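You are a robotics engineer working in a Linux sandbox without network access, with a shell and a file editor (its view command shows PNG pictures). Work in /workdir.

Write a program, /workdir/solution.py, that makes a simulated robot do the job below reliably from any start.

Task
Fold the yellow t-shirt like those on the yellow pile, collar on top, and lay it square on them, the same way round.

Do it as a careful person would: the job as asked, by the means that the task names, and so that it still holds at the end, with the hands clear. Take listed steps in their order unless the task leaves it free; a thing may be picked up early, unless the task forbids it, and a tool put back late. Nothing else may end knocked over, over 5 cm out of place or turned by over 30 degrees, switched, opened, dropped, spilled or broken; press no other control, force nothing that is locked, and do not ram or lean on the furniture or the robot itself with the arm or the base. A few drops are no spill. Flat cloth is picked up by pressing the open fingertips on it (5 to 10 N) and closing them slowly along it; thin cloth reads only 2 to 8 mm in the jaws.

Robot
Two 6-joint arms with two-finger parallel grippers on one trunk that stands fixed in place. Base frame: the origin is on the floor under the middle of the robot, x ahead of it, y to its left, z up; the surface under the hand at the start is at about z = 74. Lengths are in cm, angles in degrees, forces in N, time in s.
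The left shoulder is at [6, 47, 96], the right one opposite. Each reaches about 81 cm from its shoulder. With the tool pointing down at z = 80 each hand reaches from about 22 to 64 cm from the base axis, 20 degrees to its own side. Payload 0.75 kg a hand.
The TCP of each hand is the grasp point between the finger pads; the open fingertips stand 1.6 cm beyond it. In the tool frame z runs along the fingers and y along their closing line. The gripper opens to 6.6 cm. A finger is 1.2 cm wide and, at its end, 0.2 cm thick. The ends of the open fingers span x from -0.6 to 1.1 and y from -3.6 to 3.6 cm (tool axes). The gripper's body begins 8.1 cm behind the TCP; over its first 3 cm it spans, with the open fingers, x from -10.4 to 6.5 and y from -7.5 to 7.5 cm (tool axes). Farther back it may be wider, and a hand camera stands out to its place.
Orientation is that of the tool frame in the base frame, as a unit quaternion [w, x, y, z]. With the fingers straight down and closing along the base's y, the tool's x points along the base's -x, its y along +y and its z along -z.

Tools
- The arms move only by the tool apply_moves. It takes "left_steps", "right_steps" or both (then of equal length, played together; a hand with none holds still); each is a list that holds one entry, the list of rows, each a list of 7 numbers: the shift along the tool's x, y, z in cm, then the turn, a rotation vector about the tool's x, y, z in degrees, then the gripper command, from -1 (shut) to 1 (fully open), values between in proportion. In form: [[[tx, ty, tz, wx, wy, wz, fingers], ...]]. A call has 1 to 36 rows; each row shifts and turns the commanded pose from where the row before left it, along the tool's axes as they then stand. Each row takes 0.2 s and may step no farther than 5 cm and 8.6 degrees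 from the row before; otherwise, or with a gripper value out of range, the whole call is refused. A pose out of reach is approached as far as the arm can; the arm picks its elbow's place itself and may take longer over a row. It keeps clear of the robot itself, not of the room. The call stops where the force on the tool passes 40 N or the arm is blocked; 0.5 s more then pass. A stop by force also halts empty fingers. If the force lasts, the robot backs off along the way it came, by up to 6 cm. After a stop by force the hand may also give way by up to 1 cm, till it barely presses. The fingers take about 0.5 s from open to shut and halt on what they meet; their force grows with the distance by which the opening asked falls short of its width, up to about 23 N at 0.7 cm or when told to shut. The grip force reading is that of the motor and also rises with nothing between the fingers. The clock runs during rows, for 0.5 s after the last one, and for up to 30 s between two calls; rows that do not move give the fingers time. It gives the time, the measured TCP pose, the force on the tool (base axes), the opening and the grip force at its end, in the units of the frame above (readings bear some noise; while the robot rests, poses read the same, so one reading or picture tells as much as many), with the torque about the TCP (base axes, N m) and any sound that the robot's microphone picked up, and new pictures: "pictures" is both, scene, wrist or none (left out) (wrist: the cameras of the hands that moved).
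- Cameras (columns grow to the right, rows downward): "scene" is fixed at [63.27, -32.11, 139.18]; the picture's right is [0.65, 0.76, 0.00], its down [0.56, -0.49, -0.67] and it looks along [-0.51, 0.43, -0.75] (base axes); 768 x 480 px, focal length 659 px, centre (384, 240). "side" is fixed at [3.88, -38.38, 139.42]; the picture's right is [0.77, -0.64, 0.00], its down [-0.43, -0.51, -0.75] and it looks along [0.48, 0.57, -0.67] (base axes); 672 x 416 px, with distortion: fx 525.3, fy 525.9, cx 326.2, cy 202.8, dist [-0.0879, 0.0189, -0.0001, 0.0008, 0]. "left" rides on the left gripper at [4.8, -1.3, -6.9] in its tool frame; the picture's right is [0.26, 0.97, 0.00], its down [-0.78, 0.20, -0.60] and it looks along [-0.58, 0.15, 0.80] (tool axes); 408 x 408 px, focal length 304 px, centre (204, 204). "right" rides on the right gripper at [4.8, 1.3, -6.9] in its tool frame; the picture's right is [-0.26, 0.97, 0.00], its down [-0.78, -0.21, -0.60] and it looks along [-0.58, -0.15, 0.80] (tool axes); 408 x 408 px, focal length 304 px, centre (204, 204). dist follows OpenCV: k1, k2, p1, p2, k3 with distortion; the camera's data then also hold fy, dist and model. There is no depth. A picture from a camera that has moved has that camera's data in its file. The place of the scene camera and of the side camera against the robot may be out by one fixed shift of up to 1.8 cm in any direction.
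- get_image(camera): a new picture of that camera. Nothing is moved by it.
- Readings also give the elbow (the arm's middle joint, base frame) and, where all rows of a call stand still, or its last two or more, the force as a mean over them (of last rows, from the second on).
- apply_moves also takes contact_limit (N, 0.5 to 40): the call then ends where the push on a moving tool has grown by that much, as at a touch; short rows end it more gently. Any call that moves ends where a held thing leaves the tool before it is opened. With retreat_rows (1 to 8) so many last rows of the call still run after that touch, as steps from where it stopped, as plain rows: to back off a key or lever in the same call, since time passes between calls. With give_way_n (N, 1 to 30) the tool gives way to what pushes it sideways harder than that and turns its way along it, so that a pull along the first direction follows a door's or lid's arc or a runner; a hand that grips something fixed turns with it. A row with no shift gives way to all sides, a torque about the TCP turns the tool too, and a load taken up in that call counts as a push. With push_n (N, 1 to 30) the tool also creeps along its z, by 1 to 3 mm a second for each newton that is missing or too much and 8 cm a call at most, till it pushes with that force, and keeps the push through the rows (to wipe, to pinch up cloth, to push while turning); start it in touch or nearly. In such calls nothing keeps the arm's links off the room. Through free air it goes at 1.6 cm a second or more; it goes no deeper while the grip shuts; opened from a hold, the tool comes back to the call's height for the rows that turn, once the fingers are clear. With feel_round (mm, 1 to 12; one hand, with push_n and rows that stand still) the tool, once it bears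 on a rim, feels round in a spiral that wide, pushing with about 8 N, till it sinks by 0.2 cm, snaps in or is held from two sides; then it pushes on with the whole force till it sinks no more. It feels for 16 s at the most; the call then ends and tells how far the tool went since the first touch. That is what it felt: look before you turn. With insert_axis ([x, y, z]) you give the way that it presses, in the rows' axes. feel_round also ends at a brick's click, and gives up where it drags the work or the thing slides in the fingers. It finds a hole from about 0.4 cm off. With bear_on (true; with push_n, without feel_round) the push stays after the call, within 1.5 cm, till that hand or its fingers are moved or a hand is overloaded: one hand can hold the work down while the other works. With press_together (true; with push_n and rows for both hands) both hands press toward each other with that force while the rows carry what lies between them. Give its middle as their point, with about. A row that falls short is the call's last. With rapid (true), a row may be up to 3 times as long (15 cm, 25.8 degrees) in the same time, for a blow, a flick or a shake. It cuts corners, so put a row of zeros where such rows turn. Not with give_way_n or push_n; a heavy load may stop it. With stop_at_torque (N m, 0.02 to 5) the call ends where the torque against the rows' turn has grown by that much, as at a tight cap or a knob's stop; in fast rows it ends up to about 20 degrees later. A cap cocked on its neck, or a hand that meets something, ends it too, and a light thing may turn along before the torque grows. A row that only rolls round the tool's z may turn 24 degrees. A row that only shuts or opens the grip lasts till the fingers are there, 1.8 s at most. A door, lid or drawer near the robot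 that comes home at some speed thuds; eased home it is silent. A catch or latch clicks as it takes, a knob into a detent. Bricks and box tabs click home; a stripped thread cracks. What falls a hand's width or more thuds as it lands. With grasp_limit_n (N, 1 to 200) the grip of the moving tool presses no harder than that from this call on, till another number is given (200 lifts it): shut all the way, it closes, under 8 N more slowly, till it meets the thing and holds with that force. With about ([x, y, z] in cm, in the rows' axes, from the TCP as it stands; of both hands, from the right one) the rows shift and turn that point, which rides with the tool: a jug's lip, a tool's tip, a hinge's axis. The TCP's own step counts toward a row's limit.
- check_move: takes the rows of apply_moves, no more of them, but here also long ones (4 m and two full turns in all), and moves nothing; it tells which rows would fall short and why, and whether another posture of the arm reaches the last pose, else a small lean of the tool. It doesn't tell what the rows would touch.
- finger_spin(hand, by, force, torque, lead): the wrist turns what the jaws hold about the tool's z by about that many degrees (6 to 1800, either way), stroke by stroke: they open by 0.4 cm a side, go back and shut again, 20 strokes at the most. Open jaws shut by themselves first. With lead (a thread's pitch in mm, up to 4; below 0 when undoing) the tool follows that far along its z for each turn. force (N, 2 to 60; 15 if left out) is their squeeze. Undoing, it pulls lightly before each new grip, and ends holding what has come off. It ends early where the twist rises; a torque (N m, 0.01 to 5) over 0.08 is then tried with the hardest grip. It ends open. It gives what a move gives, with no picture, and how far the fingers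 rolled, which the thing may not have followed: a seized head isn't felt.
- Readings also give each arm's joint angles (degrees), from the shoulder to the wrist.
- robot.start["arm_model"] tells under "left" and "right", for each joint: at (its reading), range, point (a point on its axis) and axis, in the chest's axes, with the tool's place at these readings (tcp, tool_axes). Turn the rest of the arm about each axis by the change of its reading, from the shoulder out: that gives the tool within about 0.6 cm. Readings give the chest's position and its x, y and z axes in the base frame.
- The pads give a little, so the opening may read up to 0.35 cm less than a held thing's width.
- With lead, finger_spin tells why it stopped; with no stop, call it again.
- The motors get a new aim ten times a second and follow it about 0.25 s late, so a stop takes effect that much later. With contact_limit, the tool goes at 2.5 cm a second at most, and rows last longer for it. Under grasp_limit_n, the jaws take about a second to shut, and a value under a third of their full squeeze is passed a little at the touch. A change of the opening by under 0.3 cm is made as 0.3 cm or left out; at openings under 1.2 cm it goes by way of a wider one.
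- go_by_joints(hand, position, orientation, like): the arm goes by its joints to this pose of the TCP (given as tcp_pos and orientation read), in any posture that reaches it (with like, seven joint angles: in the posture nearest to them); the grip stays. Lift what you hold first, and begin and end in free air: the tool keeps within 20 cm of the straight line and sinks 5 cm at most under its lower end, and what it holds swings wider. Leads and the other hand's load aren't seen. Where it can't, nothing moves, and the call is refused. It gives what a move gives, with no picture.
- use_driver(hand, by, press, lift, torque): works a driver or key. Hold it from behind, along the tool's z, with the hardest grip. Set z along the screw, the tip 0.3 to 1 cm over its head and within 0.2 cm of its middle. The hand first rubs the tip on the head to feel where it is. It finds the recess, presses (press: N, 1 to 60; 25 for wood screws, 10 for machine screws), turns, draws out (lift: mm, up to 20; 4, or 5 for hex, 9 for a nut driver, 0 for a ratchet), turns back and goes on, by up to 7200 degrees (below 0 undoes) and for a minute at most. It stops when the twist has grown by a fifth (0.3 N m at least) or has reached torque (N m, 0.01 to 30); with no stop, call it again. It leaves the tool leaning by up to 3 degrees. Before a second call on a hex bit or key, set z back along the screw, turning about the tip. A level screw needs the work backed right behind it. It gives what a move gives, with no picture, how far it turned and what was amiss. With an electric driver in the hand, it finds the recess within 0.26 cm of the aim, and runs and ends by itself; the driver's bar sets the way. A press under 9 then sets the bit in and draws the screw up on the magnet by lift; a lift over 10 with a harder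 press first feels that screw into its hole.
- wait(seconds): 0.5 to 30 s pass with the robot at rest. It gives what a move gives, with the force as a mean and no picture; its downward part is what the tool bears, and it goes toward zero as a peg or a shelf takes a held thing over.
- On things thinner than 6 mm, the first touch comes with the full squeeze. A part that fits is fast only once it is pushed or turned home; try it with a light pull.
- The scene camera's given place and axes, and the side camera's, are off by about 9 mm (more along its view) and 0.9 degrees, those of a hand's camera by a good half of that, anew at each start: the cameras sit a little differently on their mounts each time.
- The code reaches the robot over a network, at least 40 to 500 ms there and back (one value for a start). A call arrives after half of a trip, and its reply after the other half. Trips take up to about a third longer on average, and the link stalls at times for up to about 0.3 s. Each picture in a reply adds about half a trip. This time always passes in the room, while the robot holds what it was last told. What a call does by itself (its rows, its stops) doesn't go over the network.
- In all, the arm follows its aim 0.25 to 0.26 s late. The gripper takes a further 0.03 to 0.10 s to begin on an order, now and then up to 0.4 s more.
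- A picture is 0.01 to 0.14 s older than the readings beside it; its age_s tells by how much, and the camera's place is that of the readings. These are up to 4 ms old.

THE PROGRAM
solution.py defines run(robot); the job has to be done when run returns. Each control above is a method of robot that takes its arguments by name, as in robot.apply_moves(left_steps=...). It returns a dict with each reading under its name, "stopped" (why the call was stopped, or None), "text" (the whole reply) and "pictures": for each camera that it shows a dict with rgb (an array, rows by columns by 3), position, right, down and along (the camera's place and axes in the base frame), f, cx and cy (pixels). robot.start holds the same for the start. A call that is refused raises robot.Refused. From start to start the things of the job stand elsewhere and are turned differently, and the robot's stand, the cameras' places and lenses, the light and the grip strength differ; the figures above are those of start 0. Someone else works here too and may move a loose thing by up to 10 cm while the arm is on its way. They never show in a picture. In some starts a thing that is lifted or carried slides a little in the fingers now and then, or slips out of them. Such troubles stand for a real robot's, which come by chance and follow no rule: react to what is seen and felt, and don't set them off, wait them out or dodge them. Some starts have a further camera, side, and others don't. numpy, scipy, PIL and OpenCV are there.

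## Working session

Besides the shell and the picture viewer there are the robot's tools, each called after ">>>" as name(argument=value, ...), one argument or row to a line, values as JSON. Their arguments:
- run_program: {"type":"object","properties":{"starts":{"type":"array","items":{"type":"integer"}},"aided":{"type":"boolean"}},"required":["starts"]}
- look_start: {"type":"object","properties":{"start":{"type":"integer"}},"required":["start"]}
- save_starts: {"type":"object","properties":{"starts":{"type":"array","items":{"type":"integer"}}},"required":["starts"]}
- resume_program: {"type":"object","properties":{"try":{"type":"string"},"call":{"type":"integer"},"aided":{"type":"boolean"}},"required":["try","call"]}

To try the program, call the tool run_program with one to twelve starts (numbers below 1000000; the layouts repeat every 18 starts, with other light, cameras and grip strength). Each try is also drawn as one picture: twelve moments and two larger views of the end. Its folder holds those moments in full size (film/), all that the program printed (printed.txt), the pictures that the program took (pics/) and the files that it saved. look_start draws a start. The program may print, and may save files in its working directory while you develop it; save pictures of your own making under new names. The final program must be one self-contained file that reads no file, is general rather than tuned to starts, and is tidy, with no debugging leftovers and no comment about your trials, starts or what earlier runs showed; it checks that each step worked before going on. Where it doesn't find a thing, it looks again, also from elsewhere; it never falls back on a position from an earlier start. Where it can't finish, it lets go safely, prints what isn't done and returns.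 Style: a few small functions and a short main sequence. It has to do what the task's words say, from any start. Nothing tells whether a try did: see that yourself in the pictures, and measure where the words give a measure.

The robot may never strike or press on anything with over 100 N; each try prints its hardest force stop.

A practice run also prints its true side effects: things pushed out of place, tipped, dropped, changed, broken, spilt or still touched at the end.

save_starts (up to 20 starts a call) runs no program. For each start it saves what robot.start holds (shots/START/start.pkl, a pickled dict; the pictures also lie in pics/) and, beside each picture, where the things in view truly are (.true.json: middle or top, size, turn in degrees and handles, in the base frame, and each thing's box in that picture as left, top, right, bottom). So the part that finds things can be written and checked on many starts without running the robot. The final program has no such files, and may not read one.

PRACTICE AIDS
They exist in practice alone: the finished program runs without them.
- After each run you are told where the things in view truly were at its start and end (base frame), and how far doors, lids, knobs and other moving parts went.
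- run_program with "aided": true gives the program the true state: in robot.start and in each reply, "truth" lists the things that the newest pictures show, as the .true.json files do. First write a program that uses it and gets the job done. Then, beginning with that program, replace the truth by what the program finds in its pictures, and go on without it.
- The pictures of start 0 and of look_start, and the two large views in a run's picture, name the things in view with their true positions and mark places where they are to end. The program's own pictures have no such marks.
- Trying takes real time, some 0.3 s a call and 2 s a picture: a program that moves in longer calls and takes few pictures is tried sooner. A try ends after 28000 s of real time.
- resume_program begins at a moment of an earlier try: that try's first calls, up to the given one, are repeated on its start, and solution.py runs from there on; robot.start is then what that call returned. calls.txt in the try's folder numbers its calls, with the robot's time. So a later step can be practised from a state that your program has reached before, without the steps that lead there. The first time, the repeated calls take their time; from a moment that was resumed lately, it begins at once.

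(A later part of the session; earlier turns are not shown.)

```bash
cd /workdir && wc -l dev/main.py dev/dbg.py && sed -n 1,420p dev/main.py
```

```text
  968 dev/main.py
   88 dev/dbg.py
 1056 total
"""Fold the yellow t-shirt and lay it on the yellow pile.

Points and directions on the table are complex numbers, x + iy. A hand's pose is an array:
fingertip x, y, z, then yaw, tilt (along the closing line), lean (across it) and grip command.
"""
import re
from contextlib import contextmanager, suppress

import cv2
import numpy as np
from scipy.ndimage import map_coordinates
from scipy.optimize import least_squares
from scipy.spatial.transform import Rotation as Rot
from scipy.stats import theilslopes

HANDS = ("left", "right")
SIDE = {"left": 1, "right": -1}
SHOULDER = {"left": 6 + 47j, "right": 6 - 47j}
X, Y, Z, YAW, TILT, LEAN, GRIP = range(7)
DOWN = Rot.from_euler("y", 180, degrees=True)
TIP, WRIST = 1.6, 21.6  # the fingertip beyond the TCP and the wrist behind the fingertip
SHOULDER_Z, LINK, REACH = 96, 30.3, 58.5  # the wrist keeps within REACH of the shoulder
TABLE = 74.0
PILE_TOP, PILE_LENGTH, PILE_WIDTH = 78.2, 22.9, 18.9
LOOK = {"left": (28, 24, 115, -92, 11, -8, 1), "right": (28, -24, 115, 92, -11, -8, 1),
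        "pile": (29, -44, 116, 92, -11, -14, 1)}
CELL = 0.25
GRID = np.arange(10, 92, CELL)[None, :] + 1j * np.arange(-78, 46, CELL)[:, None]


class Trouble(Exception):
    """A step did not work."""


def tries(failure, count=3):
    """A few goes at a step, which is to leave the loop once it has worked."""
    yield from range(count)
    raise Trouble(failure)


def unit(degrees):
    return np.exp(1j * np.radians(degrees))


def angle(direction):
    return np.angle(direction, deg=True)


# ---------------------------------------------------------------- moving

def pose(at, z, yaw, tilt=0, lean=0, grip=1):
    return np.array([at.real, at.imag, z, yaw, tilt, lean, grip], float)


def change(p, by=0j, **values):
    q = p + [by.real, by.imag, 0, 0, 0, 0, 0]
    for name, value in values.items():
        q[("x", "y", "z", "yaw", "tilt", "lean", "grip").index(name)] = value
    return q


def rotation(p):
    return Rot.from_euler("ZXY", [p[YAW], p[TILT], -p[LEAN]], degrees=True) * DOWN


def posed(tip, turn, like):
    """The pose with this fingertip and rotation; its grip and its whole turns of yaw are those of another."""
    yaw, tilt, lean = (turn * DOWN.inv()).as_euler("ZXY", degrees=True)
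    return np.array([*tip, like[YAW] + (yaw - like[YAW] + 180) % 360 - 180, tilt, -lean, like[GRIP]])


def behind(p, distance):
    return p[:3] - rotation(p).apply([0, 0, distance])


def wrist(hand, p):
    """The wrist's place, from the shoulder."""
    return behind(p, WRIST) - [SHOULDER[hand].real, SHOULDER[hand].imag, SHOULDER_Z]


def stretch(hand, p):
    """How far the arm has to reach for a pose; a low wrist, which strains the shoulder, counts as farther."""
    place = wrist(hand, p)
    return np.linalg.norm(place) + max(0, -place[Z] - 1) * 0.5


def wrist_axes(hand, p):
    """The axes of the arm's last three joints."""
    place, tool = wrist(hand, p), rotation(p).apply([0, 0, 1])
    below = np.cross(place, np.cross(place, [0, 0, 1]))
    forearm = place / 2 + below / np.linalg.norm(below) * np.sqrt(max(0, LINK ** 2 - place @ place / 4))
    axes = np.array([forearm, np.cross(forearm, tool), tool])
    return axes / np.linalg.norm(axes, axis=1, keepdims=True)


def within_reach(hand, p, reach=REACH):
    """The pose, leaning by no more than the arm needs to get there."""
    for slant in (2, -2):
        while reach < stretch(hand, p) > stretch(hand, q := change(p, lean=np.clip(p[LEAN] + slant, -44, 44))):
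            p = q
    return p


def eased(hand, p):
    """The pose, with the wrist drawn toward the shoulder if the arm is too short for it."""
    way = unit(angle(wrist(hand, p) @ [1, 1j, 0]) - p[YAW])
    slant = np.array([0, 0, 0, 0, way.imag, way.real, 0])
    while REACH + 0.8 < stretch(hand, p) > stretch(hand, p + slant):
        p = p + slant
    return p


def in_rows(starts, ways, step, grip_step):
    """The hands' ways in equally many rows, none of them too long."""
    path = {hand: [starts[hand]] for hand in ways}
    for goals in zip(*ways.values()):
        gaps = [goal - path[hand][-1] for hand, goal in zip(ways, goals)]
        count = max(max(np.linalg.norm(g[:3]) / step, np.linalg.norm(g[3:6]) / 6.5, abs(g[GRIP]) / grip_step, 1)
                    for g in gaps)
        for hand, goal in zip(ways, goals):
            path[hand] += list(np.linspace(path[hand][-1], goal, int(np.ceil(count - 1e-6)) + 1)[1:])
    return {hand: poses[1:] for hand, poses in path.items()}


def row(p, q):
    """The robot's row from one pose to the next."""
    back = rotation(p).inv()
    return [*back.apply(behind(q, TIP) - behind(p, TIP)).tolist(),
            *(back * rotation(q)).as_rotvec(degrees=True).tolist(), float(np.clip(q[GRIP], -1, 1))]


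def easy_yaw(hand, yaw):
    """Of the two yaws with this closing line, the one that is easier on the wrist."""
    easy = -55 * SIDE[hand]
    return easy + (yaw - easy + 90) % 180 - 90


class Arms:
    """Moves the hands through poses and keeps track of where they are commanded to be."""

    def __init__(self, robot):
        self.robot, self.reply = robot, robot.start
        self.aim = {hand: self.reading(hand, pose(0j, 0, 0)) for hand in HANDS}
        self.wrist_offsets = {hand: np.zeros(3) for hand in HANDS}
        self.holding = {}

    def reading(self, hand, like):
        turn = Rot.from_quat(np.roll(self.reply[hand + "_orientation"], -1))
        return posed(self.reply[hand + "_tcp_pos"] + turn.apply([0, 0, TIP]), turn, like)

    def width(self, hand):
        return self.reply[hand + "_grip_width"]

    def trued(self, hand, p):
        """The pose to ask for so that the hand truly stands as wanted, though its wrist joints read wrong."""
        error = Rot.from_rotvec(self.wrist_offsets[hand] @ wrist_axes(hand, p), degrees=True)
        return posed(p[:3], error.inv() * rotation(p), p)

    def go(self, ways, step=4.0, grip_step=0.7, hold=0, **options):
        """Take each hand through its list of poses, all in step, and hold for some rows."""
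        path = in_rows(self.aim, ways, step, grip_step)
        if "push_n" in options:  # press straight down, however the hands lean
            down = sum(rotation(p).inv().apply([0, 0, -1]) for poses in path.values() for p in poses)
            options["insert_axis"] = (down / np.linalg.norm(down)).tolist()
        else:
            path = {hand: [eased(hand, p) for p in poses] for hand, poses in path.items()}
        path = {hand: poses + poses[-1:] * hold for hand, poses in path.items()}
        for _ in tries("an arm cannot follow its way", 8):
            path = in_rows(self.aim, path, step, grip_step)
            done = self.send({hand: poses[:36] for hand, poses in path.items()}, options)
            path = {hand: poses[done:] for hand, poses in path.items()}
            if not any(path.values()):
                return

    def send(self, path, options):
        """One call of the robot. Gives the number of rows that are done with."""
        steps = {hand + "_steps": [[row(p, q) for p, q in zip([self.aim[hand]] + poses, poses)]]
                 for hand, poses in path.items()}
        try:
            self.reply = self.robot.apply_moves(**steps, **options)
        except self.robot.Refused as refusal:
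            raise Trouble(refusal) from None
        short = re.search(r"hand out of reach.*?row (\d+).*?short by ([\d.]+) cm", self.reply["text"])
        for hand, poses in path.items():
            astray = self.reply["stopped"] or short or "push_n" in options
            last = poses[min(int(short[1]), len(poses)) - 1] if short else poses[-1]
            self.aim[hand] = self.reading(hand, last) if astray else last
        if self.reply["stopped"] or short and float(short[2]) > 2:
            raise Trouble(self.reply["stopped"] or "a pose is out of reach")
        return int(short[1]) if short else 36

    def follow(self, ways, **options):
        self.go({hand: [self.trued(hand, p) for p in way] for hand, way in ways.items()}, **options)

    def rise(self, hands=HANDS, z=88):
        self.go({hand: [change(self.aim[hand], z=max(z, self.aim[hand][Z]))] for hand in hands})

    def hover(self, spots, height=12):
        """Come down from above to just over the spots."""
        self.follow({hand: [change(p, z=p[Z] + height), change(p, z=p[Z] + 4)] for hand, p in spots.items()})
        self.follow({hand: [change(p, z=p[Z] + 0.6)] for hand, p in spots.items()}, step=1.2, hold=1)

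    def shut_on(self, hands, press):
        """Press down and shut the fingers. Cloth that shifts between them ends a call early."""
        self.go({hand: [self.aim[hand]] for hand in hands}, hold=5, push_n=press)
        for _ in range(4):
            with suppress(Trouble):
                return self.go({hand: [self.aim[hand]] * 2 + [change(self.aim[hand], grip=-1)] for hand in hands},
                               grip_step=0.2, hold=1, push_n=press)
            for hand in hands:
                self.aim[hand][GRIP] = self.width(hand) / 3.3 - 1.1

    def pinch(self, spots, press):
        """Press the open fingertips on the cloth and close them along it, till each hand holds front and back.

        A hand that gets too little tries again, farther in from the edge. Gives the spots that are held.
        """
        spots = {hand: within_reach(hand, p, REACH - 2 + stretch(hand, p) - stretch(hand, self.trued(hand, p)))
                 for hand, p in spots.items()}
        inward = unit(angle((spots["right"] - spots["left"])[:2] @ [1, 1j]))
        self.hover(spots)
        self.holding = spots
        self.shut_on(spots, press)
        for tilt in (0, 2.5, -2.5):
            if not (weak := [hand for hand in HANDS if not TWO_LAYERS <= self.width(hand) < 1.5]):
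                break
            for hand in weak:
                by = 1.1 if self.width(hand) < 0.1 else 0.5
                spots[hand] = change(spots[hand], by * SIDE[hand] * inward, lean=spots[hand][LEAN] + 3.3 * by)
            self.go({hand: [change(self.aim[hand], z=self.aim[hand][Z] + z, grip=grip) for z, grip in ((1.3, -1), (2.6, -0.2))]
                     for hand in weak})
            self.hover({hand: change(spots[hand], tilt=spots[hand][TILT] + tilt, grip=spots[hand][GRIP] + 0.3)
                        for hand in weak}, 4)
            self.shut_on(weak, press + 2)
        if min(map(self.width, HANDS)) < 0.1:
            raise Trouble("a hand gets no hold of the cloth")
        return spots

    def release(self, ways):
        self.follow(ways, step=2.5)
        self.holding = {}

    def let_go(self):
        """Put down what the hands hold where they took it up, and take them clear."""
        with suppress(Trouble):
            if self.holding:
                self.follow({hand: [change(p, z=p[Z] + 1.5, grip=-1)] for hand, p in self.holding.items()}, step=2)
        self.holding = {}
        with suppress(Trouble):
            self.go({hand: [change(self.aim[hand], grip=max(0, self.aim[hand][GRIP]))] for hand in HANDS})
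        with suppress(Trouble):
            self.rise()

    @contextmanager
    def guard(self):
        """If a move goes wrong, let go, so that the step can look at what came of it."""
        try:
            yield
        except Trouble as trouble:
            print("A move was cut short:", trouble)
            self.let_go()


# ---------------------------------------------------------------- seeing


def grow(mask, cells):
    return cv2.dilate(mask.astype(np.uint8), cv2.getStructuringElement(cv2.MORPH_ELLIPSE, (2 * cells + 1,) * 2)) > 0


def sample(image, at):
    return map_coordinates(image, [at.imag, at.real], float, order=1, mode="nearest")


def distance_field(mask):
    """Distance to the mask's edge in cells, below zero inside."""
    inside = mask.astype(np.uint8)
    field = cv2.distanceTransform(1 - inside, cv2.DIST_L2, 5) - cv2.distanceTransform(inside, cv2.DIST_L2, 5)
    return cv2.GaussianBlur(field - 0.5 * np.sign(field), (0, 0), 1)


def on_grid(image, at):
    return sample(image, (at - GRID[0, 0]) / CELL)


def contours(mask, least):
    found = cv2.findContours(mask.astype(np.uint8), cv2.RETR_EXTERNAL, cv2.CHAIN_APPROX_NONE)[0]
    return [c for c in found if cv2.contourArea(c) > least]


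def filled(shape, outlines):
    return cv2.drawContours(np.zeros(shape, np.uint8), outlines, -1, 1, -1) > 0


class View:
    """One picture of a hand's camera: where it shows yellow cloth, and where the fingers hide the table."""

    def __init__(self, picture, error):
        self.picture, self.error = picture, error
        self.centre = picture["cx"] + 1j * picture["cy"] - (0.5 + 0.5j)
        self.rgb = cv2.GaussianBlur(picture["rgb"].astype(np.float32), (0, 0), 0.8)
        r, g, b = self.rgb.transpose(2, 0, 1)
        tone = (np.minimum(r, g) - b) / (np.minimum(r, g) + 6) * (g > 0.55 * r) * (g < 1.15 * r)
        level, light = (np.median(a[tone > 0.5]) if (tone > 0.5).any() else 1 for a in (tone, r))
        light = max(light, 0.8 * np.percentile(r, 85))
        self.hue = g / (r + 6)
        yellow = (tone > 0.6 * level) & (r > 0.2 * light)
        dark = (self.rgb.max(2) < 0.42 * light) & ~yellow
        labels = cv2.connectedComponents(cv2.morphologyEx(dark.astype(np.uint8), cv2.MORPH_OPEN, np.ones((5, 5))))[1]
        self.hidden = grow(np.isin(labels, np.r_[labels[:, 0], labels[:, -1], labels[-1]]) & (labels > 0), 4)
        self.hidden |= np.pad(np.zeros(np.subtract(r.shape, 6), bool), 3, constant_values=True)
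        self.blobs = contours(~grow(~grow(yellow, 2), 2), 500)
        self.yellow = filled(r.shape, self.blobs)

    def camera(self):
        axes = [self.picture[name] for name in ("right", "down", "along")]
        return self.picture["position"] + self.error[:3], Rot.from_rotvec(self.error[3:], degrees=True).apply(axes)

    def pixel(self, at, z):
        place, axes = self.camera()
        q = (np.stack([at.real, at.imag, np.full(at.shape, z)], -1) - place) @ axes.T
        return self.centre + self.picture["f"] * (q[..., 0] + 1j * q[..., 1]) / np.maximum(q[..., 2], 1)

    def point(self, pixel, z):
        place, axes = self.camera()
        q = (pixel - self.centre) / self.picture["f"]
        ray = np.c_[q.real, q.imag, np.ones(len(q))] @ axes
        return (place + ray * ((z - place[2]) / np.minimum(ray[:, 2:], -0.05)))[:, :2] @ [1, 1j]


def swung(error, degrees):
    """A camera's errors of place and direction, once its arm has swung about the shoulder."""
    return Rot.from_euler("z", degrees, degrees=True).apply(error.reshape(2, 3)).ravel()


def calibrate(views, z=TABLE + 0.3):
    """Correct the cameras until they agree on the outline of the flat shirt. Gives what is left, in pixels."""
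    if not all(view.blobs for view in views):
        return np.inf
    blobs = [max(view.blobs, key=cv2.contourArea) for view in views]
    fields = [distance_field(filled(view.yellow.shape, [blob])) for view, blob in zip(views, blobs)]
    edges = []
    for view, blob, field in zip(views, blobs, fields):
        edge = blob[::2, 0] @ [1, 1j]
        edge = edge[sample(view.hidden, edge) == 0]
        normal = sample(np.gradient(field, axis=1), edge) + 1j * sample(np.gradient(field, axis=0), edge)
        edges.append(edge - normal * sample(field, edge))
    pairs = [(a, b) for a in range(len(views)) for b in range(len(views)) if a != b]

    def across(errors, images):
        for view, error in zip(views, errors.reshape(-1, 6)):
            view.error = error
        return np.concatenate([sample(images[b], views[b].pixel(views[a].point(edges[a], z), z)) for a, b in pairs])

    def misfit(errors, seen, soft):
        gaps = across(errors, fields)[seen] / soft
        return np.r_[0.5 * gaps / np.hypot(1, gaps / 3), errors / np.tile([0.5, 0.5, 0.5, 3, 3, 3], len(views))]

    errors = np.zeros(6 * len(views))
    for soft in (20, 10, 10, 5, 2, 1, 1):
        seen = across(errors, [view.hidden for view in views]) == 0
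        errors = least_squares(misfit, errors, args=(seen, soft), max_nfev=20).x
    return np.percentile(abs(across(errors, fields)[seen]), 80)


class Shape:
    """A patch of yellow cloth as seen from above: its cells, and the points of its edge that are in plain sight."""

    def __init__(self, outline, seen):
        self.mask = filled(GRID.shape, [outline])
        self.cells = GRID[self.mask]
        columns, rows = outline[:, 0].T
        self.edge = GRID[rows, columns][~grow(~seen, 2)[rows, columns]]
        self.area, self.middle = len(self.cells) * CELL ** 2, self.cells.mean()
        self.field = distance_field(self.mask) * CELL

    def outside(self, at):
        return on_grid(self.field, at) + CELL / 2

    def breadth(self, direction):
        return np.ptp(np.percentile((self.cells / direction).imag, (0.3, 99.7)))


def from_above(views, heights):
    """The cells that are yellow in every view that shows them, at each of these heights, and those shown at all."""
    yellow, seen = np.ones(GRID.shape, bool), np.zeros(GRID.shape, bool)
    for view in views:
        for z in heights:
            pixel = view.pixel(GRID, z)
            shown = sample(view.hidden, pixel) == 0
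            yellow &= ~shown | (sample(view.yellow, pixel) > 0.5)
            seen |= shown
    return yellow & seen, seen


def shapes(views, heights):
    yellow, seen = from_above(views, heights)
    return [Shape(outline, seen) for outline in contours(grow(~grow(~yellow, 2), 2), 120 / CELL ** 2)]


class Frame:
    """A place and a direction on the table, or arrays of them."""

    def __init__(self, origin, direction):
        self.origin, self.direction = origin, direction

    def __getitem__(self, index):
        return Frame(*(a[index] for a in np.broadcast_arrays(self.origin, self.direction)))

    def near(self, other, distance, degrees):
        return abs(self.origin - other.origin) < distance and abs(angle(self.direction / other.direction)) < degrees

    def world(self, local):
        return self.origin + self.direction * local

    def local(self, world):
        return (world - self.origin) / self.direction

    def fitted(self, points, outside, keep=lambda local: slice(None)):
        """The frame nearby in which the kept points lie on the edge of a model."""
```

```bash
cd /workdir && sed -n 420,1100p dev/main.py
```

```text
        """The frame nearby in which the kept points lie on the edge of a model."""
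        frame = self
        for soft in (3, 1, 0.4):
            local = frame.local(points)[keep(frame.local(points))]
            pivot = local.mean()

            def moved(x):
                return Frame(frame.world(pivot + x[0] + 1j * x[1] - pivot * unit(x[2])), frame.direction * unit(x[2]))

            frame = moved(least_squares(lambda x: outside(moved(x).local(frame.world(local))), np.zeros(3),
                                        loss="cauchy", f_scale=soft, max_nfev=30).x)
        local = frame.local(points)
        frame.misfit = np.percentile(abs(outside(local[keep(local)])), 80)
        return frame


class Pattern:
    """The flat shirt in its own frame: from the middle of the neck, real toward the hem."""

    def __init__(self, shape):
        def lopsided(x):
            axis = Frame(shape.middle + 1j * unit(x[0]) * x[1], unit(x[0]))
            return shape.outside(axis.world(axis.local(shape.edge).conj()))

        turn = min(range(0, 180, 3), key=lambda a: abs(lopsided((a, 0))).mean())
        turn, shift = least_squares(lopsided, (turn, 0.1), diff_step=1e-3, loss="cauchy", f_scale=0.5).x
        axis = Frame(shape.middle + 1j * unit(turn) * shift, unit(turn))
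        local = axis.local(shape.cells)
        if local.real[abs(local.imag).argmax()] > 0:
            axis, local = Frame(axis.origin, -axis.direction), -local
        top = local.real[abs(local.imag) < 1].min()
        self.shape, self.frame = shape, Frame(axis.world(top), axis.direction)
        self.length = local.real[abs(local.imag) < 5].max() - top
        self.shoulder = local.real[abs(abs(local.imag) - PILE_WIDTH / 2) < 0.5].min() - top
        self.half_span = abs(local.imag).max()

    def outside(self, local):
        return np.minimum(*(self.shape.outside(self.frame.world(p)) for p in (local, local.conj())))

    def locate(self, shape):
        """The frame of the flat shirt. Should it have a pleat, the half that is folded first counts."""
        frames = [Frame(shape.middle - self.frame.local(self.shape.middle) * d, d) for d in unit(np.arange(0, 360, 5))]
        rough = min(frames, key=lambda frame: abs(self.outside(frame.local(shape.edge))).mean())
        return rough.fitted(shape.edge, self.outside).fitted(shape.edge, self.outside, lambda local: local.imag < 6)

    def locate_by_half(self, shape, frame):
        """The frame of the shirt, found by the half that still lies flat."""
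        local = frame.local(shape.cells)
        rough = Frame(frame.world(local.real.max() - self.length + 1j * (local.imag.max() - self.half_span)), frame.direction)
        return rough.fitted(shape.edge, self.outside, lambda local: local.imag > -5)


class Strip:
    """The shirt with its sides folded under: a frame on its middle line at the neck, real toward the hem."""

    def __init__(self, cells, toward=-1, part=(4, 40)):
        (x, y), size, turn = cv2.minAreaRect(np.c_[cells.real, cells.imag].astype(np.float32))
        direction = unit(turn + 90 * np.argmax(size))
        self.frame = Frame(x + 1j * y, direction * np.copysign(1, (direction / toward).real))
        for _ in range(2):
            local = self.frame.local(cells)
            along = local.real[abs(local.imag) < 1.5]
            self.length = np.ptp(along)
            stations = np.arange(part[0], min(part[1], self.length - 2))
            if len(stations) < 5:
                raise Trouble("the shirt has crumpled")
            sides = np.array([np.percentile(local.imag[abs(local.real - along.min() - u) < 0.5], (0, 100)) for u in stations])
            slope, offset = theilslopes(sides.mean(1), stations, method="joint")[:2]
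            self.frame = Frame(self.frame.world(along.min() + 1j * offset), self.frame.direction * unit(angle(1 + 1j * slope)))
            self.width = np.median(np.ptp(sides, axis=1))

    def across(self, u):
        """The frame at this distance from the neck, real toward the neck."""
        return Frame(self.frame.world(u), -self.frame.direction)


def match_pile(views, guess, top, sweep=45):
    """The frame near a guess in which a box of the pile's size is yellow inside and not outside, and how well."""
    yellow, seen = from_above(views, [TABLE + 1, top - 0.3])
    image = cv2.GaussianBlur(np.where(seen, yellow - 0.5, 0), (0, 0), 1.25 / CELL)
    normal, along = np.repeat([1, 1j, -1, -1j], 9), np.tile(np.linspace(-0.85, 0.85, 9), 4)
    edge = normal * (1 + 1j * along)
    edge = (edge.real * (PILE_LENGTH - 0.7) + 1j * edge.imag * (PILE_WIDTH - 1.2)) / 2  # its rim is rounded
    x, y, turn = (a.reshape(-1, 1) for a in np.meshgrid(*[np.linspace(-1, 1, 15)] * 3))
    for reach, sweep in ((12, sweep), (3, 15), (1, 4)):
        frames = Frame(guess.origin + reach * (x + 1j * y), guess.direction * unit(sweep * turn))
        scores = (on_grid(image, frames.world(edge - 1.5 * normal)) - on_grid(image, frames.world(edge + 1.5 * normal))).mean(1)
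        guess = frames[scores.argmax(), 0]
    return guess, scores.max()


def toward_collar(view, pile):
    """The pile's frame with real toward the collar, which is the end away from the print."""
    local = np.arange(-9, 9.1, 0.2)[:, None] + 1j * np.arange(-6, 6.1, 0.2)
    pixel = view.pixel(pile.world(local), PILE_TOP)
    shown = sample(view.hidden, pixel) == 0
    hue = sample(view.hue, pixel)[shown]
    printed = np.average(local.real[shown], weights=(hue - np.median(hue)) ** 2 + 1e-9)
    return Frame(pile.origin, -pile.direction if printed > 1.5 else pile.direction)


class Eyes:
    """Looks through the hands' cameras from fixed poses, where their errors stay the same."""

    def __init__(self, arms):
        self.arms = arms
        self.errors = {name: np.zeros(6) for name in LOOK}

    def views(self, names, swing=0, grips=(1,)):
        """Views from the named poses, swung about the shoulders. Shut fingers hide another part than open ones."""
        hands = {name: "left" if name == "left" else "right" for name in names}
        spots = {}
        for name, hand in hands.items():
            x, y, z, yaw, tilt, lean, _ = LOOK[name]
            spots[hand] = pose(SHOULDER[hand] + (x + 1j * y - SHOULDER[hand]) * unit(swing), z, yaw + swing, tilt, lean)
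        self.arms.rise(spots)
        views = []
        for grip in grips:
            self.arms.go({hand: [change(p, grip=grip)] for hand, p in spots.items()}, hold=3, pictures="wrist")
            views += [View(self.arms.reply["pictures"][hand], swung(self.errors[name], swing)) for name, hand in hands.items()]
        return views

    def search(self, thing, names, swing=0, grips=(1,)):
        """Views from the usual place and then, as long as more are asked for, from beside it."""
        for attempt in tries(f"{thing} is not to be seen"):
            yield self.views(names, swing + (0, 10, -10)[attempt], grips)

    def first_look(self):
        """Calibrate the cameras and the wrists on the flat shirt, and take its pattern."""
        for attempt in tries("no flat yellow shirt is to be seen"):
            swing = (0, 10, -10)[attempt]
            views = self.views(["pile"], swing) + self.views(HANDS, swing)
            if calibrate(views) < 4 and (found := shapes(views[1:], [TABLE + 0.3])):
                break
        self.errors = {name: swung(view.error, -swing) for name, view in zip(("pile", *HANDS), views)}
        for hand in HANDS:
            axes = wrist_axes(hand, np.array(LOOK[hand], float))
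            self.arms.wrist_offsets[hand] = np.linalg.solve(axes.T, self.errors[hand][3:])
        return Pattern(max(found, key=lambda shape: shape.area))

    def cloth(self, grips=(1,)):
        for views in self.search("the shirt", HANDS, grips=grips):
            if found := [shape for shape in shapes(views, [TABLE + 0.6]) if abs(shape.middle.imag) < 25]:
                return max(found, key=lambda shape: shape.area)

    def first_pile(self):
        for views in self.search("the pile", ["pile"], -10):
            for shape in sorted(shapes(views, [TABLE + 1, PILE_TOP - 0.3]), key=lambda shape: -shape.area):
                pile, score = match_pile(views, Frame(shape.middle, 1), PILE_TOP, 90)
                if score > 0.4 and pile.origin.imag < -20:
                    return toward_collar(views[0], pile)

    def pile(self, guess, top, grips=(1,)):
        """The pile's frame, and the views that show it."""
        swing = np.clip(angle(guess.origin - SHOULDER["right"]) - 18, -18, 0)
        names, swing = (HANDS, 0) if guess.origin.imag > -27 else (["pile"], swing)
        for views in self.search("the pile", names, swing, grips):
            pile, score = match_pile(views, guess, top)
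            if score > 0.3:
                return pile, views


# ---------------------------------------------------------------- handling the shirt

def slide(arms, ways, z):
    """Press the fingertips on the cloth and slide it along the hands' ways."""
    ways = {hand: [change(p, z=z) for p in way] for hand, way in ways.items()}
    arms.hover({hand: change(way[0], z=max(z + 0.6, TABLE + 0.5)) for hand, way in ways.items()})
    arms.follow({hand: way[:1] for hand, way in ways.items()}, step=0.8, hold=1)
    arms.follow({hand: way[1:] for hand, way in ways.items()}, step=2.5, hold=1)
    arms.rise(z=TABLE + 6)


def turn_cloth(arms, shirt, goal, spots, z):
    """Slide the cloth by two of its own points from one frame to another, keeping it taut between them."""
    middle, turn = np.mean(spots), angle(goal.direction / shirt.direction)
    shift = goal.world(middle) - shirt.world(middle)
    frames = [Frame(shirt.world(middle) + shift * t, shirt.direction * unit(turn * t)) for t in np.linspace(0, 1, 13)]
    spread = 1 + np.minimum(1, np.linspace(0, 3, 13)) * PULL / abs(spots[0] - middle)
    tracks = [np.array([f.world((spot - middle) * k) for f, k in zip(frames, spread)]) for spot in spots]
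    ways = {}
    for hand, track in zip(HANDS, sorted(tracks, key=lambda track: -track.imag.mean())):
        outward = track - SHOULDER[hand]
        far = abs(outward).argmax()
        twist = turn * (np.arange(13) - far) / 12
        yaw = easy_yaw(hand, angle(outward[far]) + twist[6]) - twist[6]
        for share in (1, 0.8, 0.6, 0.4, 0.2):
            ways[hand] = [within_reach(hand, pose(at, TABLE + 0.5, yaw + share * a, grip=2 * share - 1))
                          for at, a in zip(track, twist)]
            if max(stretch(hand, p) for p in ways[hand]) < REACH + 0.8:
                break
    slide(arms, ways, z)


PULL, SLIDE_Z, STRIP_Z, SHOVE_Z, SPREAD = 0.35, TABLE - 0.3, TABLE - 0.05, TABLE + 0.3, 1.0
SPOTS, STRIP_SPOTS, HALF, HEM_IN, TURNED_X, NECK_X, SHOVE_U = (5.5 + 8j, 37 - 8.5j), (10 + 0.5j, 36 - 1j), {-1: (6.9, 8.0), 1: (10.1, 8.3)}, 2.4, 69, 80.5, 19.5
LEANS, PINCH_LEANS = {-1: -10, 1: 28}, {-1: -10, 1: 14}
RISE = [(1.8, 6, 9), (5.5, 12.2, 19), (9.5, 16.3, 27)]
FOLD = [(14, 18.5, 32), (14, 18.5, 32), (11, 16, 32), (4, 8, 30), (0.5, 4, 24), (-1.5, 1.3, 14)]
DOCK_X, RIDE, LEAN_OUT, BACK_LEAN, PUSH_STEP = 31.8, 1.5, 12, 13, 1.2
TUCK_OPENING, TENSION, HALF_PRESS, TWO_LAYERS = 0.3, 0.4, 9, 0.24
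TUCK, TUCK_END, DRAG_OPENING, SPLAY, MIDDLE, END = 9.5, -0.5, 0, 20, 20.5, -9.3
SETTLE, TUCK_LIFT, DRAG = 5, 4.5, [(12, 12.5, -15), (4, 12, -10), (-3, 7, 0)]


def fold_side(arms, pattern, shirt, side):
    """Lift the shirt along a fold line till its side hangs free, and lay it down with the side beneath."""
    outward, along = 1j * side * shirt.direction, shirt.direction
    spots = {}
    for hand, u, v in zip(HANDS, (pattern.shoulder + 3.5, pattern.length - HEM_IN), HALF[side]):
        spots[hand] = pose(shirt.world(u + 1j * side * v), TABLE + 0.3, angle(along * SIDE[hand]), lean=PINCH_LEANS[side], grip=0)

    def ways(points):
        def crest(hand, inward, height, tilt, grip=-1):
            return change(spots[hand], -inward * outward - 0.5 * SIDE[hand] * along, z=TABLE + height,
                          tilt=-side * SIDE[hand] * tilt, lean=LEANS[side], grip=grip)
        return {hand: [crest(hand, *point) for point in points] for hand in HANDS}

    spots = arms.pinch(spots, 7)
    arms.follow(ways(RISE + FOLD), step=2.2, hold=1)
    arms.release(ways([(-1.5, 1.4, 14, -0.3), (-3, 4.3, 9, -0.3), (-1.5, 12, 0, 0)]))


class Crest:
    """Both hands on the strip near its two edges, on a line across it."""

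    def __init__(self, arms, offset, splay=0):
        self.arms, self.splay = arms, splay
        self.offsets = {hand: SIDE[hand] * offset for hand in HANDS}
        self.lean = 22.5 + 5 * max(0, 7.4 - offset)  # keeps the hands' bodies apart

    def spread(self, by):
        self.offsets = {hand: offset + SIDE[hand] * by for hand, offset in self.offsets.items()}

    def poses(self, frame, forward, z, tilt=0, grip=-1):
        return {hand: within_reach(hand, pose(frame.world(forward + 1j * self.offsets[hand]), z,
                                              angle(frame.direction) - (90 - self.splay) * SIDE[hand], -SIDE[hand] * tilt,
                                              self.lean, grip)) for hand in HANDS}

    def ways(self, frame, floor, points):
        poses = [self.poses(frame, forward, floor + z, *rest) for forward, z, *rest in points]
        return {hand: [both[hand] for both in poses] for hand in HANDS}

    def take(self, frame, opening):
        spots = self.arms.pinch(self.poses(frame, 0, TABLE + 1, 0, opening), HALF_PRESS)
        offsets = {hand: frame.local(p[X] + 1j * p[Y]).imag for hand, p in spots.items()}
        self.lean += 2 * (self.offsets["left"] - self.offsets["right"] - offsets["left"] + offsets["right"])
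        self.offsets = offsets
        self.spread(TENSION)

    def lead(self, frame):
        """By how much the left hand stands ahead of the right, each along its closing line."""
        places = {hand: frame.local(p[X] + 1j * p[Y]) for hand, p in self.arms.aim.items()}
        return (places["left"] / unit(self.splay) - places["right"] * unit(self.splay)).real

    def follow(self, frame, floor, points, **options):
        self.arms.follow(self.ways(frame, floor, points), **options)

    def release(self, frame, floor, forward, z, tilt, away):
        self.arms.release(self.ways(frame, floor, [(forward, z + 0.1, tilt, -0.2), (forward + away, z + 3, tilt, -0.2),
                                                   (forward + away, 12, tilt, -0.2)]))


def shove(arms, strip):
    """Slide the strip lengthwise away from the robot. Its drag draws the hands together, so they spread."""
    crest, start = Crest(arms, max(6.4, strip.width / 2 - 2.55), SPLAY), strip.across(SHOVE_U)
    shift = NECK_X - SHOVE_U - start.origin
    shift = shift.real + 1j * np.clip(shift.imag, -2, 2)
    turn = np.clip(-angle(start.direction), -6, 6)
    poses = []
    for t in np.linspace(0, 1, 7):
        poses.append(crest.poses(Frame(start.origin + shift * t, start.direction * unit(turn * t)), 0, SHOVE_Z, 0, 1))
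        crest.spread(SPREAD * (0.4 if t < 0.1 else 0.12))
    slide(arms, {hand: [both[hand] for both in poses] for hand in HANDS}, SHOVE_Z)


def tuck(arms, strip):
    """Lift the strip near its hem till the hem hangs free, and lay it down with the hem beneath."""
    line, crest = strip.across(strip.length - TUCK), Crest(arms, max(6.4, strip.width / 2 - 1.5))
    crest.take(line, TUCK_OPENING)
    t, e = TUCK, TUCK_END
    crest.follow(line, TABLE, [(1, 4, -10), (t + 2 + e, t + TUCK_LIFT, -32)], step=2, hold=1)
    crest.follow(line, TABLE, [(t + e, t, -32), (5 + e, 0.6 * t, -25), (1.5 + e, 3.2, -15), (e, 1.8, -5)], step=2, hold=1)
    crest.release(line, TABLE, e, 1.8, -5, -0.7)


def drag_onto(arms, strip, way, pile):
    """Take the strip by its middle, roll that over the tucked end and draw it across the pile, collar trailing."""
    line, crest = strip.across(MIDDLE), Crest(arms, max(5.8, strip.width / 2 - 2.1), SPLAY)
    crest.take(line, DRAG_OPENING)
    lead = crest.lead(line)
    crest.follow(line, TABLE, [(way * (unit(a).real - 1), 1.5 + way * unit(a).imag, -15) for a in (12, 35, 60)], step=1.6)
    # The shirt swings toward the hand that holds it nearer to the collar or has drawn more of it into its jaws.
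    swing = np.clip(lead + 3 * (arms.width("left") - arms.width("right")) + 0.4, -2, 2)
    pile = Frame(pile.world(-1.1j * swing), pile.direction * unit(-1.5 * swing))
    end = END + max(0, 21 - min(p[X] for p in crest.poses(pile, END, PILE_TOP).values()))
    arms.holding = crest.poses(pile, end, PILE_TOP + 0.9, 14)
    crest.follow(pile, PILE_TOP, DRAG, step=1.6)
    crest.follow(pile, PILE_TOP, [(end, 2.4, 14)], step=1.4, hold=1)
    crest.release(pile, PILE_TOP, end, 2.4, 14, 0)


# ---------------------------------------------------------------- sliding the pile

class Push:
    """A push of the pile by one of its sides, along the arc from one frame to another. The frames may be arrays."""

    def __init__(self, start, end):
        self.start, self.end = start, end
        self.turn = angle(end.direction / start.direction)
        chord = (end.origin - start.origin) / start.direction / unit(self.turn / 2) + 1e-6
        self.side = unit(90 * np.round(angle(chord) / 90))
        self.chord = chord / self.side
        self.depth = np.where(abs(self.side.imag) > 0.5, PILE_WIDTH, PILE_LENGTH) / 2
        self.room = (PILE_WIDTH + PILE_LENGTH) / 2 - self.depth - 5.5
        self.offset = -(self.depth * self.chord.imag + 120 * np.radians(self.turn)) / np.maximum(self.chord.real, 4)

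    def at(self, t):
        """The pile's frame, the fingertips' place and their heading after a share of the push."""
        arc = self.chord * t * np.sinc(self.turn * t / 360) / np.sinc(self.turn / 360) * unit(self.turn * t / 2)
        pile = Frame(self.start.world(arc * self.side), self.start.direction * unit(self.turn * t))
        tips = pile.world(self.side * (1j * np.clip(self.offset, -self.room, self.room) - self.depth - 0.5))
        return pile, tips, pile.direction * self.side

    def strain(self, hand):
        """How far the push takes a hand too near the robot or too far from its shoulder."""
        strain = 0
        for t in (0, 0.5, 1):
            _, tips, heading = self.at(t)
            outward = tips - 2 * heading * (t == 0) - SHOULDER[hand]
            radial = (outward / heading).real / abs(outward)
            faults = (2 * (19.8 + 2.5 * heading.real - outward.real), (abs(outward) - 57 - 3 * radial) / 2,
                      radial * (radial > 0) * (33 - abs(outward)) / 4, outward.imag * SIDE[hand] - 18)
            strain = strain + sum(np.maximum(0, fault) ** 2 for fault in faults)
        return strain

    def cost(self, intrusion):
        """How awkward and how unsure the push is. The collar end is soft, and best not pushed on."""
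        cost = (3 + (self.chord.real / 27) ** 4 + (self.chord.imag / 1.2) ** 2 + (self.offset / self.room) ** 4
                + (self.turn / 40) ** 4 + 10 * (self.side.real < -0.5) + np.minimum(*map(self.strain, HANDS)))
        for pile in (self.at(0.4)[0], self.at(0.7)[0], self.end):
            cost = cost + np.maximum(0, 30.5 - pile.origin.real) ** 2 + np.maximum(0, intrusion(pile)) ** 2
        return cost

    def way(self, hand, lean, gap):
        """The hand's poses, from a gap before the pile. It leans back as far as the robot and the wall leave room."""
        t = np.r_[0, np.linspace(0, 1, int(abs(self.chord) / 1.5) + 2)]
        _, tips, heading = self.at(t)
        room = min((tips[0].real - 25) / max(heading[0].real, 0.1), (tips[0].imag + 51) / max(heading[0].imag, 0.1))
        tips[0] -= (gap - 0.8 * (room < 0)) * heading[0]
        outward = tips - SHOULDER[hand]
        radial = max(0, np.mean((outward / heading).real / abs(outward)))
        yaw, lean = angle(heading[0]) + self.turn * t, min(lean + 4 * radial, max(4, 2.7 * room))
        yaw -= 360 * np.round((yaw - angle(outward)).mean() / 360)
        if abs(yaw - angle(outward)).max() > 160:
            yaw, lean = yaw - 180 * np.sign((yaw - angle(outward)).mean()), -lean
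        return [within_reach(hand, pose(at, TABLE + 0.6, a, lean=lean)) for at, a in zip(tips, yaw)]


def plan_push(pile, goal, slack, intrusion):
    """The first of up to four pushes that bring the pile most surely to the goal, give or take a slight turn."""
    sides, lengths, bends = (a.ravel() for a in np.meshgrid(unit(90 * np.arange(4)), np.arange(3, 32, 2.5),
                                                            np.linspace(-2.4, 2.4, 9)))
    turns = np.clip(lengths * bends, -45, 45)
    arcs = sides * lengths * unit(turns / 2)
    misses = np.linspace(-slack, slack, 5)
    via, to_go = Frame(np.full(5, goal.origin), goal.direction * unit(misses)), (misses / 8) ** 2
    x, y, azimuth = (a.ravel() for a in np.meshgrid(np.arange(32, 60, 4.5), np.arange(-55, -9, 4.5), np.arange(-40, 41, 10)))
    stages = (Frame(via[:, None].world(arcs).ravel(), (via.direction[:, None] * unit(turns)).ravel()),
              Frame(x + 1j * y, unit(azimuth)), Frame(pile.world(arcs), pile.direction * unit(turns)))

    def totals(start):
        push = Push(start, via)
        unsure = ((push.chord.real / 18) ** 2 + (push.turn / (12 + slack)) ** 2) * (via.origin == goal.origin)
        return push.cost(intrusion) + unsure + to_go

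    for stage in stages:
        least = totals(stage[:, None]).min(1)
        best = least.argsort()[:400]
        via = Frame(np.r_[via.origin, stage.origin[best]], np.r_[via.direction, stage.direction[best]])
        to_go = np.r_[to_go, least[best]]
    return Push(pile, via[totals(pile).argmin()])


def push_pile(arms, push, lean):
    """Come down beside the pile and push it with the fingertips riding lightly on the table."""
    hand = min(reversed(HANDS), key=push.strain)
    for gap in tries("the fingers find no room beside the pile", 2):
        way = push.way(hand, lean, 2.8 + 2 * gap)
        arms.hover({hand: way[0]})
        arms.go({hand: [arms.aim[hand]]}, hold=7, push_n=SETTLE)
        if arms.aim[hand][Z] < TABLE + 1.5:
            break
        arms.rise([hand])
    level = arms.aim[hand][Z] + 0.25
    for part in np.array_split(way[1:], 1 + len(way) // 8):  # in short calls the fingertips cannot creep up far
        arms.follow({hand: [change(p, z=level) for p in part]}, step=PUSH_STEP, push_n=RIDE)
    arms.go({hand: [change(arms.aim[hand], -2 * push.at(1)[2], z=max(TABLE + 2, arms.aim[hand][Z]))]})


class Pile:
    """The pile of folded shirts: where it stood, and where it was seen last."""

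    def __init__(self, arms, eyes):
        self.arms, self.eyes, self.top = arms, eyes, PILE_TOP
        self.home = self.frame = eyes.first_pile()

    def look(self, guess=None, grips=(1,)):
        self.frame, self.views = self.eyes.pile(guess or self.frame, self.top, grips)

    def slide(self, goal, slack, lean, arrived, intrusion=lambda pile: -1):
        """Push the pile and look at it, till it has arrived. It is kept from the wall and from overshooting."""
        right = min(self.home.origin.imag - 2.5, SHOULDER["right"].imag + 3)
        left = max(self.frame.origin.imag, goal.origin.imag) + 1
        blocked = False
        for count in tries("the pile does not get to its place", 10):
            if arrived(self.frame, count):
                return
            push = plan_push(self.frame, goal, slack,
                             lambda pile: np.maximum(intrusion(pile), np.maximum(right - pile.origin.imag, pile.origin.imag - left)))
            slant, blocked = 0 if blocked else lean, True
            with self.arms.guard():
                push_pile(self.arms, push, slant)
                blocked = False
            self.look(push.at(0.5 if blocked else 1)[0])

    def cloth(self):
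        """The yellow cells on and beside the pile, in its frame."""
        found = shapes(self.views, [TABLE + 0.6])
        return self.frame.local(np.concatenate([s.cells for s in found if abs(s.middle - self.frame.origin) < 45]))


# ---------------------------------------------------------------- the steps

def turn_crosswise(arms, eyes, pattern):
    """Turn the shirt's collar to the left, so that each hand reaches one end of the side folds."""
    shirt = pattern.frame
    y = shirt.world(pattern.length / 2).imag
    goal = Frame(45.3 + 1j * (y + np.clip(1 - y, -4.5, 4.5) + pattern.length / 2), -1j)
    for _ in tries("the shirt does not turn crosswise"):
        with arms.guard():
            turn_cloth(arms, shirt, goal, SPOTS, SLIDE_Z)
        shirt = pattern.locate(eyes.cloth())
        if shirt.near(goal, 5, 10):
            return shirt


def fold_sides(arms, eyes, pattern, shirt):
    """Fold the near side under, then the far one."""
    for count in tries("the near side does not fold under"):
        with arms.guard():
            fold_side(arms, pattern, shirt, -1)
        shape = eyes.cloth()
        shirt = pattern.locate_by_half(shape, shirt)
        if shape.breadth(shirt.direction) < pattern.half_span + 7.8 + 2 * count:
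            break
    for _ in tries("the far side does not fold under"):
        with arms.guard():
            fold_side(arms, pattern, shirt, 1)
        shape = eyes.cloth()
        if shape.breadth(shirt.direction) < PILE_WIDTH + 4.5:
            return Strip(shape.cells, shirt.direction)
        shirt = pattern.locate_by_half(shape, shirt)


def turn_collar_away(arms, eyes, strip):
    goal = Frame(TURNED_X + 0j, unit(177))
    for _ in tries("the folded shirt does not turn"):
        with arms.guard():
            turn_cloth(arms, strip.frame, goal, STRIP_SPOTS, STRIP_Z)
        strip = Strip(eyes.cloth((-1, 1)).cells, -1 - 1j)
        if strip.frame.near(goal, 7, 15):
            return strip


def make_room(arms, eyes, strip):
    for _ in tries("the folded shirt does not slide out"):
        with arms.guard():
            shove(arms, strip)
        strip = Strip(eyes.cloth((-1, 1)).cells, part=(15, 42))
        if strip.frame.origin.real > NECK_X - 3.5:
            return strip


def tuck_hem(arms, eyes, strip):
    length = strip.length
    for _ in tries("the hem does not tuck under"):
        with arms.guard():
            tuck(arms, strip)
        strip = Strip(eyes.cloth((-1, 1)).cells, part=(4, 26))
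        if strip.length < length - TUCK / 2:
            return strip


def fetch_pile(pile, strip):
    """Slide the pile in between the robot and the shirt."""
    dock = Frame(DOCK_X + 1j * strip.frame.world(strip.length + 10).imag, (-strip.frame.direction) ** 0.5)

    def intrusion(frame):
        edge = [frame.local(strip.frame.world(strip.length - u + 0.5j * v * strip.width))
                for u, v in ((0, -1), (0, 0), (0, 1), (7, 1), (14, 1), (21, 1))]
        overlaps = [np.minimum(PILE_LENGTH / 2 + 2.5 - abs(p.real), PILE_WIDTH / 2 + 5 - abs(p.imag)) for p in edge]
        return np.max(overlaps, 0)

    def arrived(frame, count):
        miss = dock.local(frame.origin)
        return frame.near(dock, 4 + 0.2 * count, 12 + count) and miss.imag > -2 and miss.real > -1.5 - 0.1 * count

    pile.slide(dock, 4, LEAN_OUT, arrived, intrusion)


def lay_on_pile(arms, pile, way):
    for _ in tries("the shirt does not get onto the pile"):
        pile.look(grips=(-1, 1))
        cells = pile.cloth()
        cells = cells[cells.real > PILE_LENGTH / 2 + 3.5]
        if len(cells) == 0 or cells.real.max() < PILE_LENGTH / 2 + MIDDLE + 3:
            raise Trouble("the shirt lies only partly on the pile")
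        with arms.guard():
            drag_onto(arms, Strip(pile.frame.world(cells), part=(4, 26)), way, pile.frame)
        pile.top = PILE_TOP + 1
        pile.look()
        if np.percentile(pile.cloth().real, 99) < PILE_LENGTH / 2 + 6:
            return


def put_pile_back(pile):
    pile.slide(pile.home, 14, BACK_LEAN, lambda frame, count: frame.near(pile.home, 2.4 + 0.15 * count, 17 + count))


def run(robot):
    arms = Arms(robot)
    eyes = Eyes(arms)
    try:
        pattern = eyes.first_look()
        shirt = turn_crosswise(arms, eyes, pattern)
        strip = fold_sides(arms, eyes, pattern, shirt)
        strip = turn_collar_away(arms, eyes, strip)
        strip = make_room(arms, eyes, strip)
        strip = tuck_hem(arms, eyes, strip)
        pile = Pile(arms, eyes)
        try:
            fetch_pile(pile, strip)
            lay_on_pile(arms, pile, strip.length - MIDDLE)
        finally:
            put_pile_back(pile)
    except Trouble as trouble:
        arms.let_go()
        print("Not done:", trouble)
```

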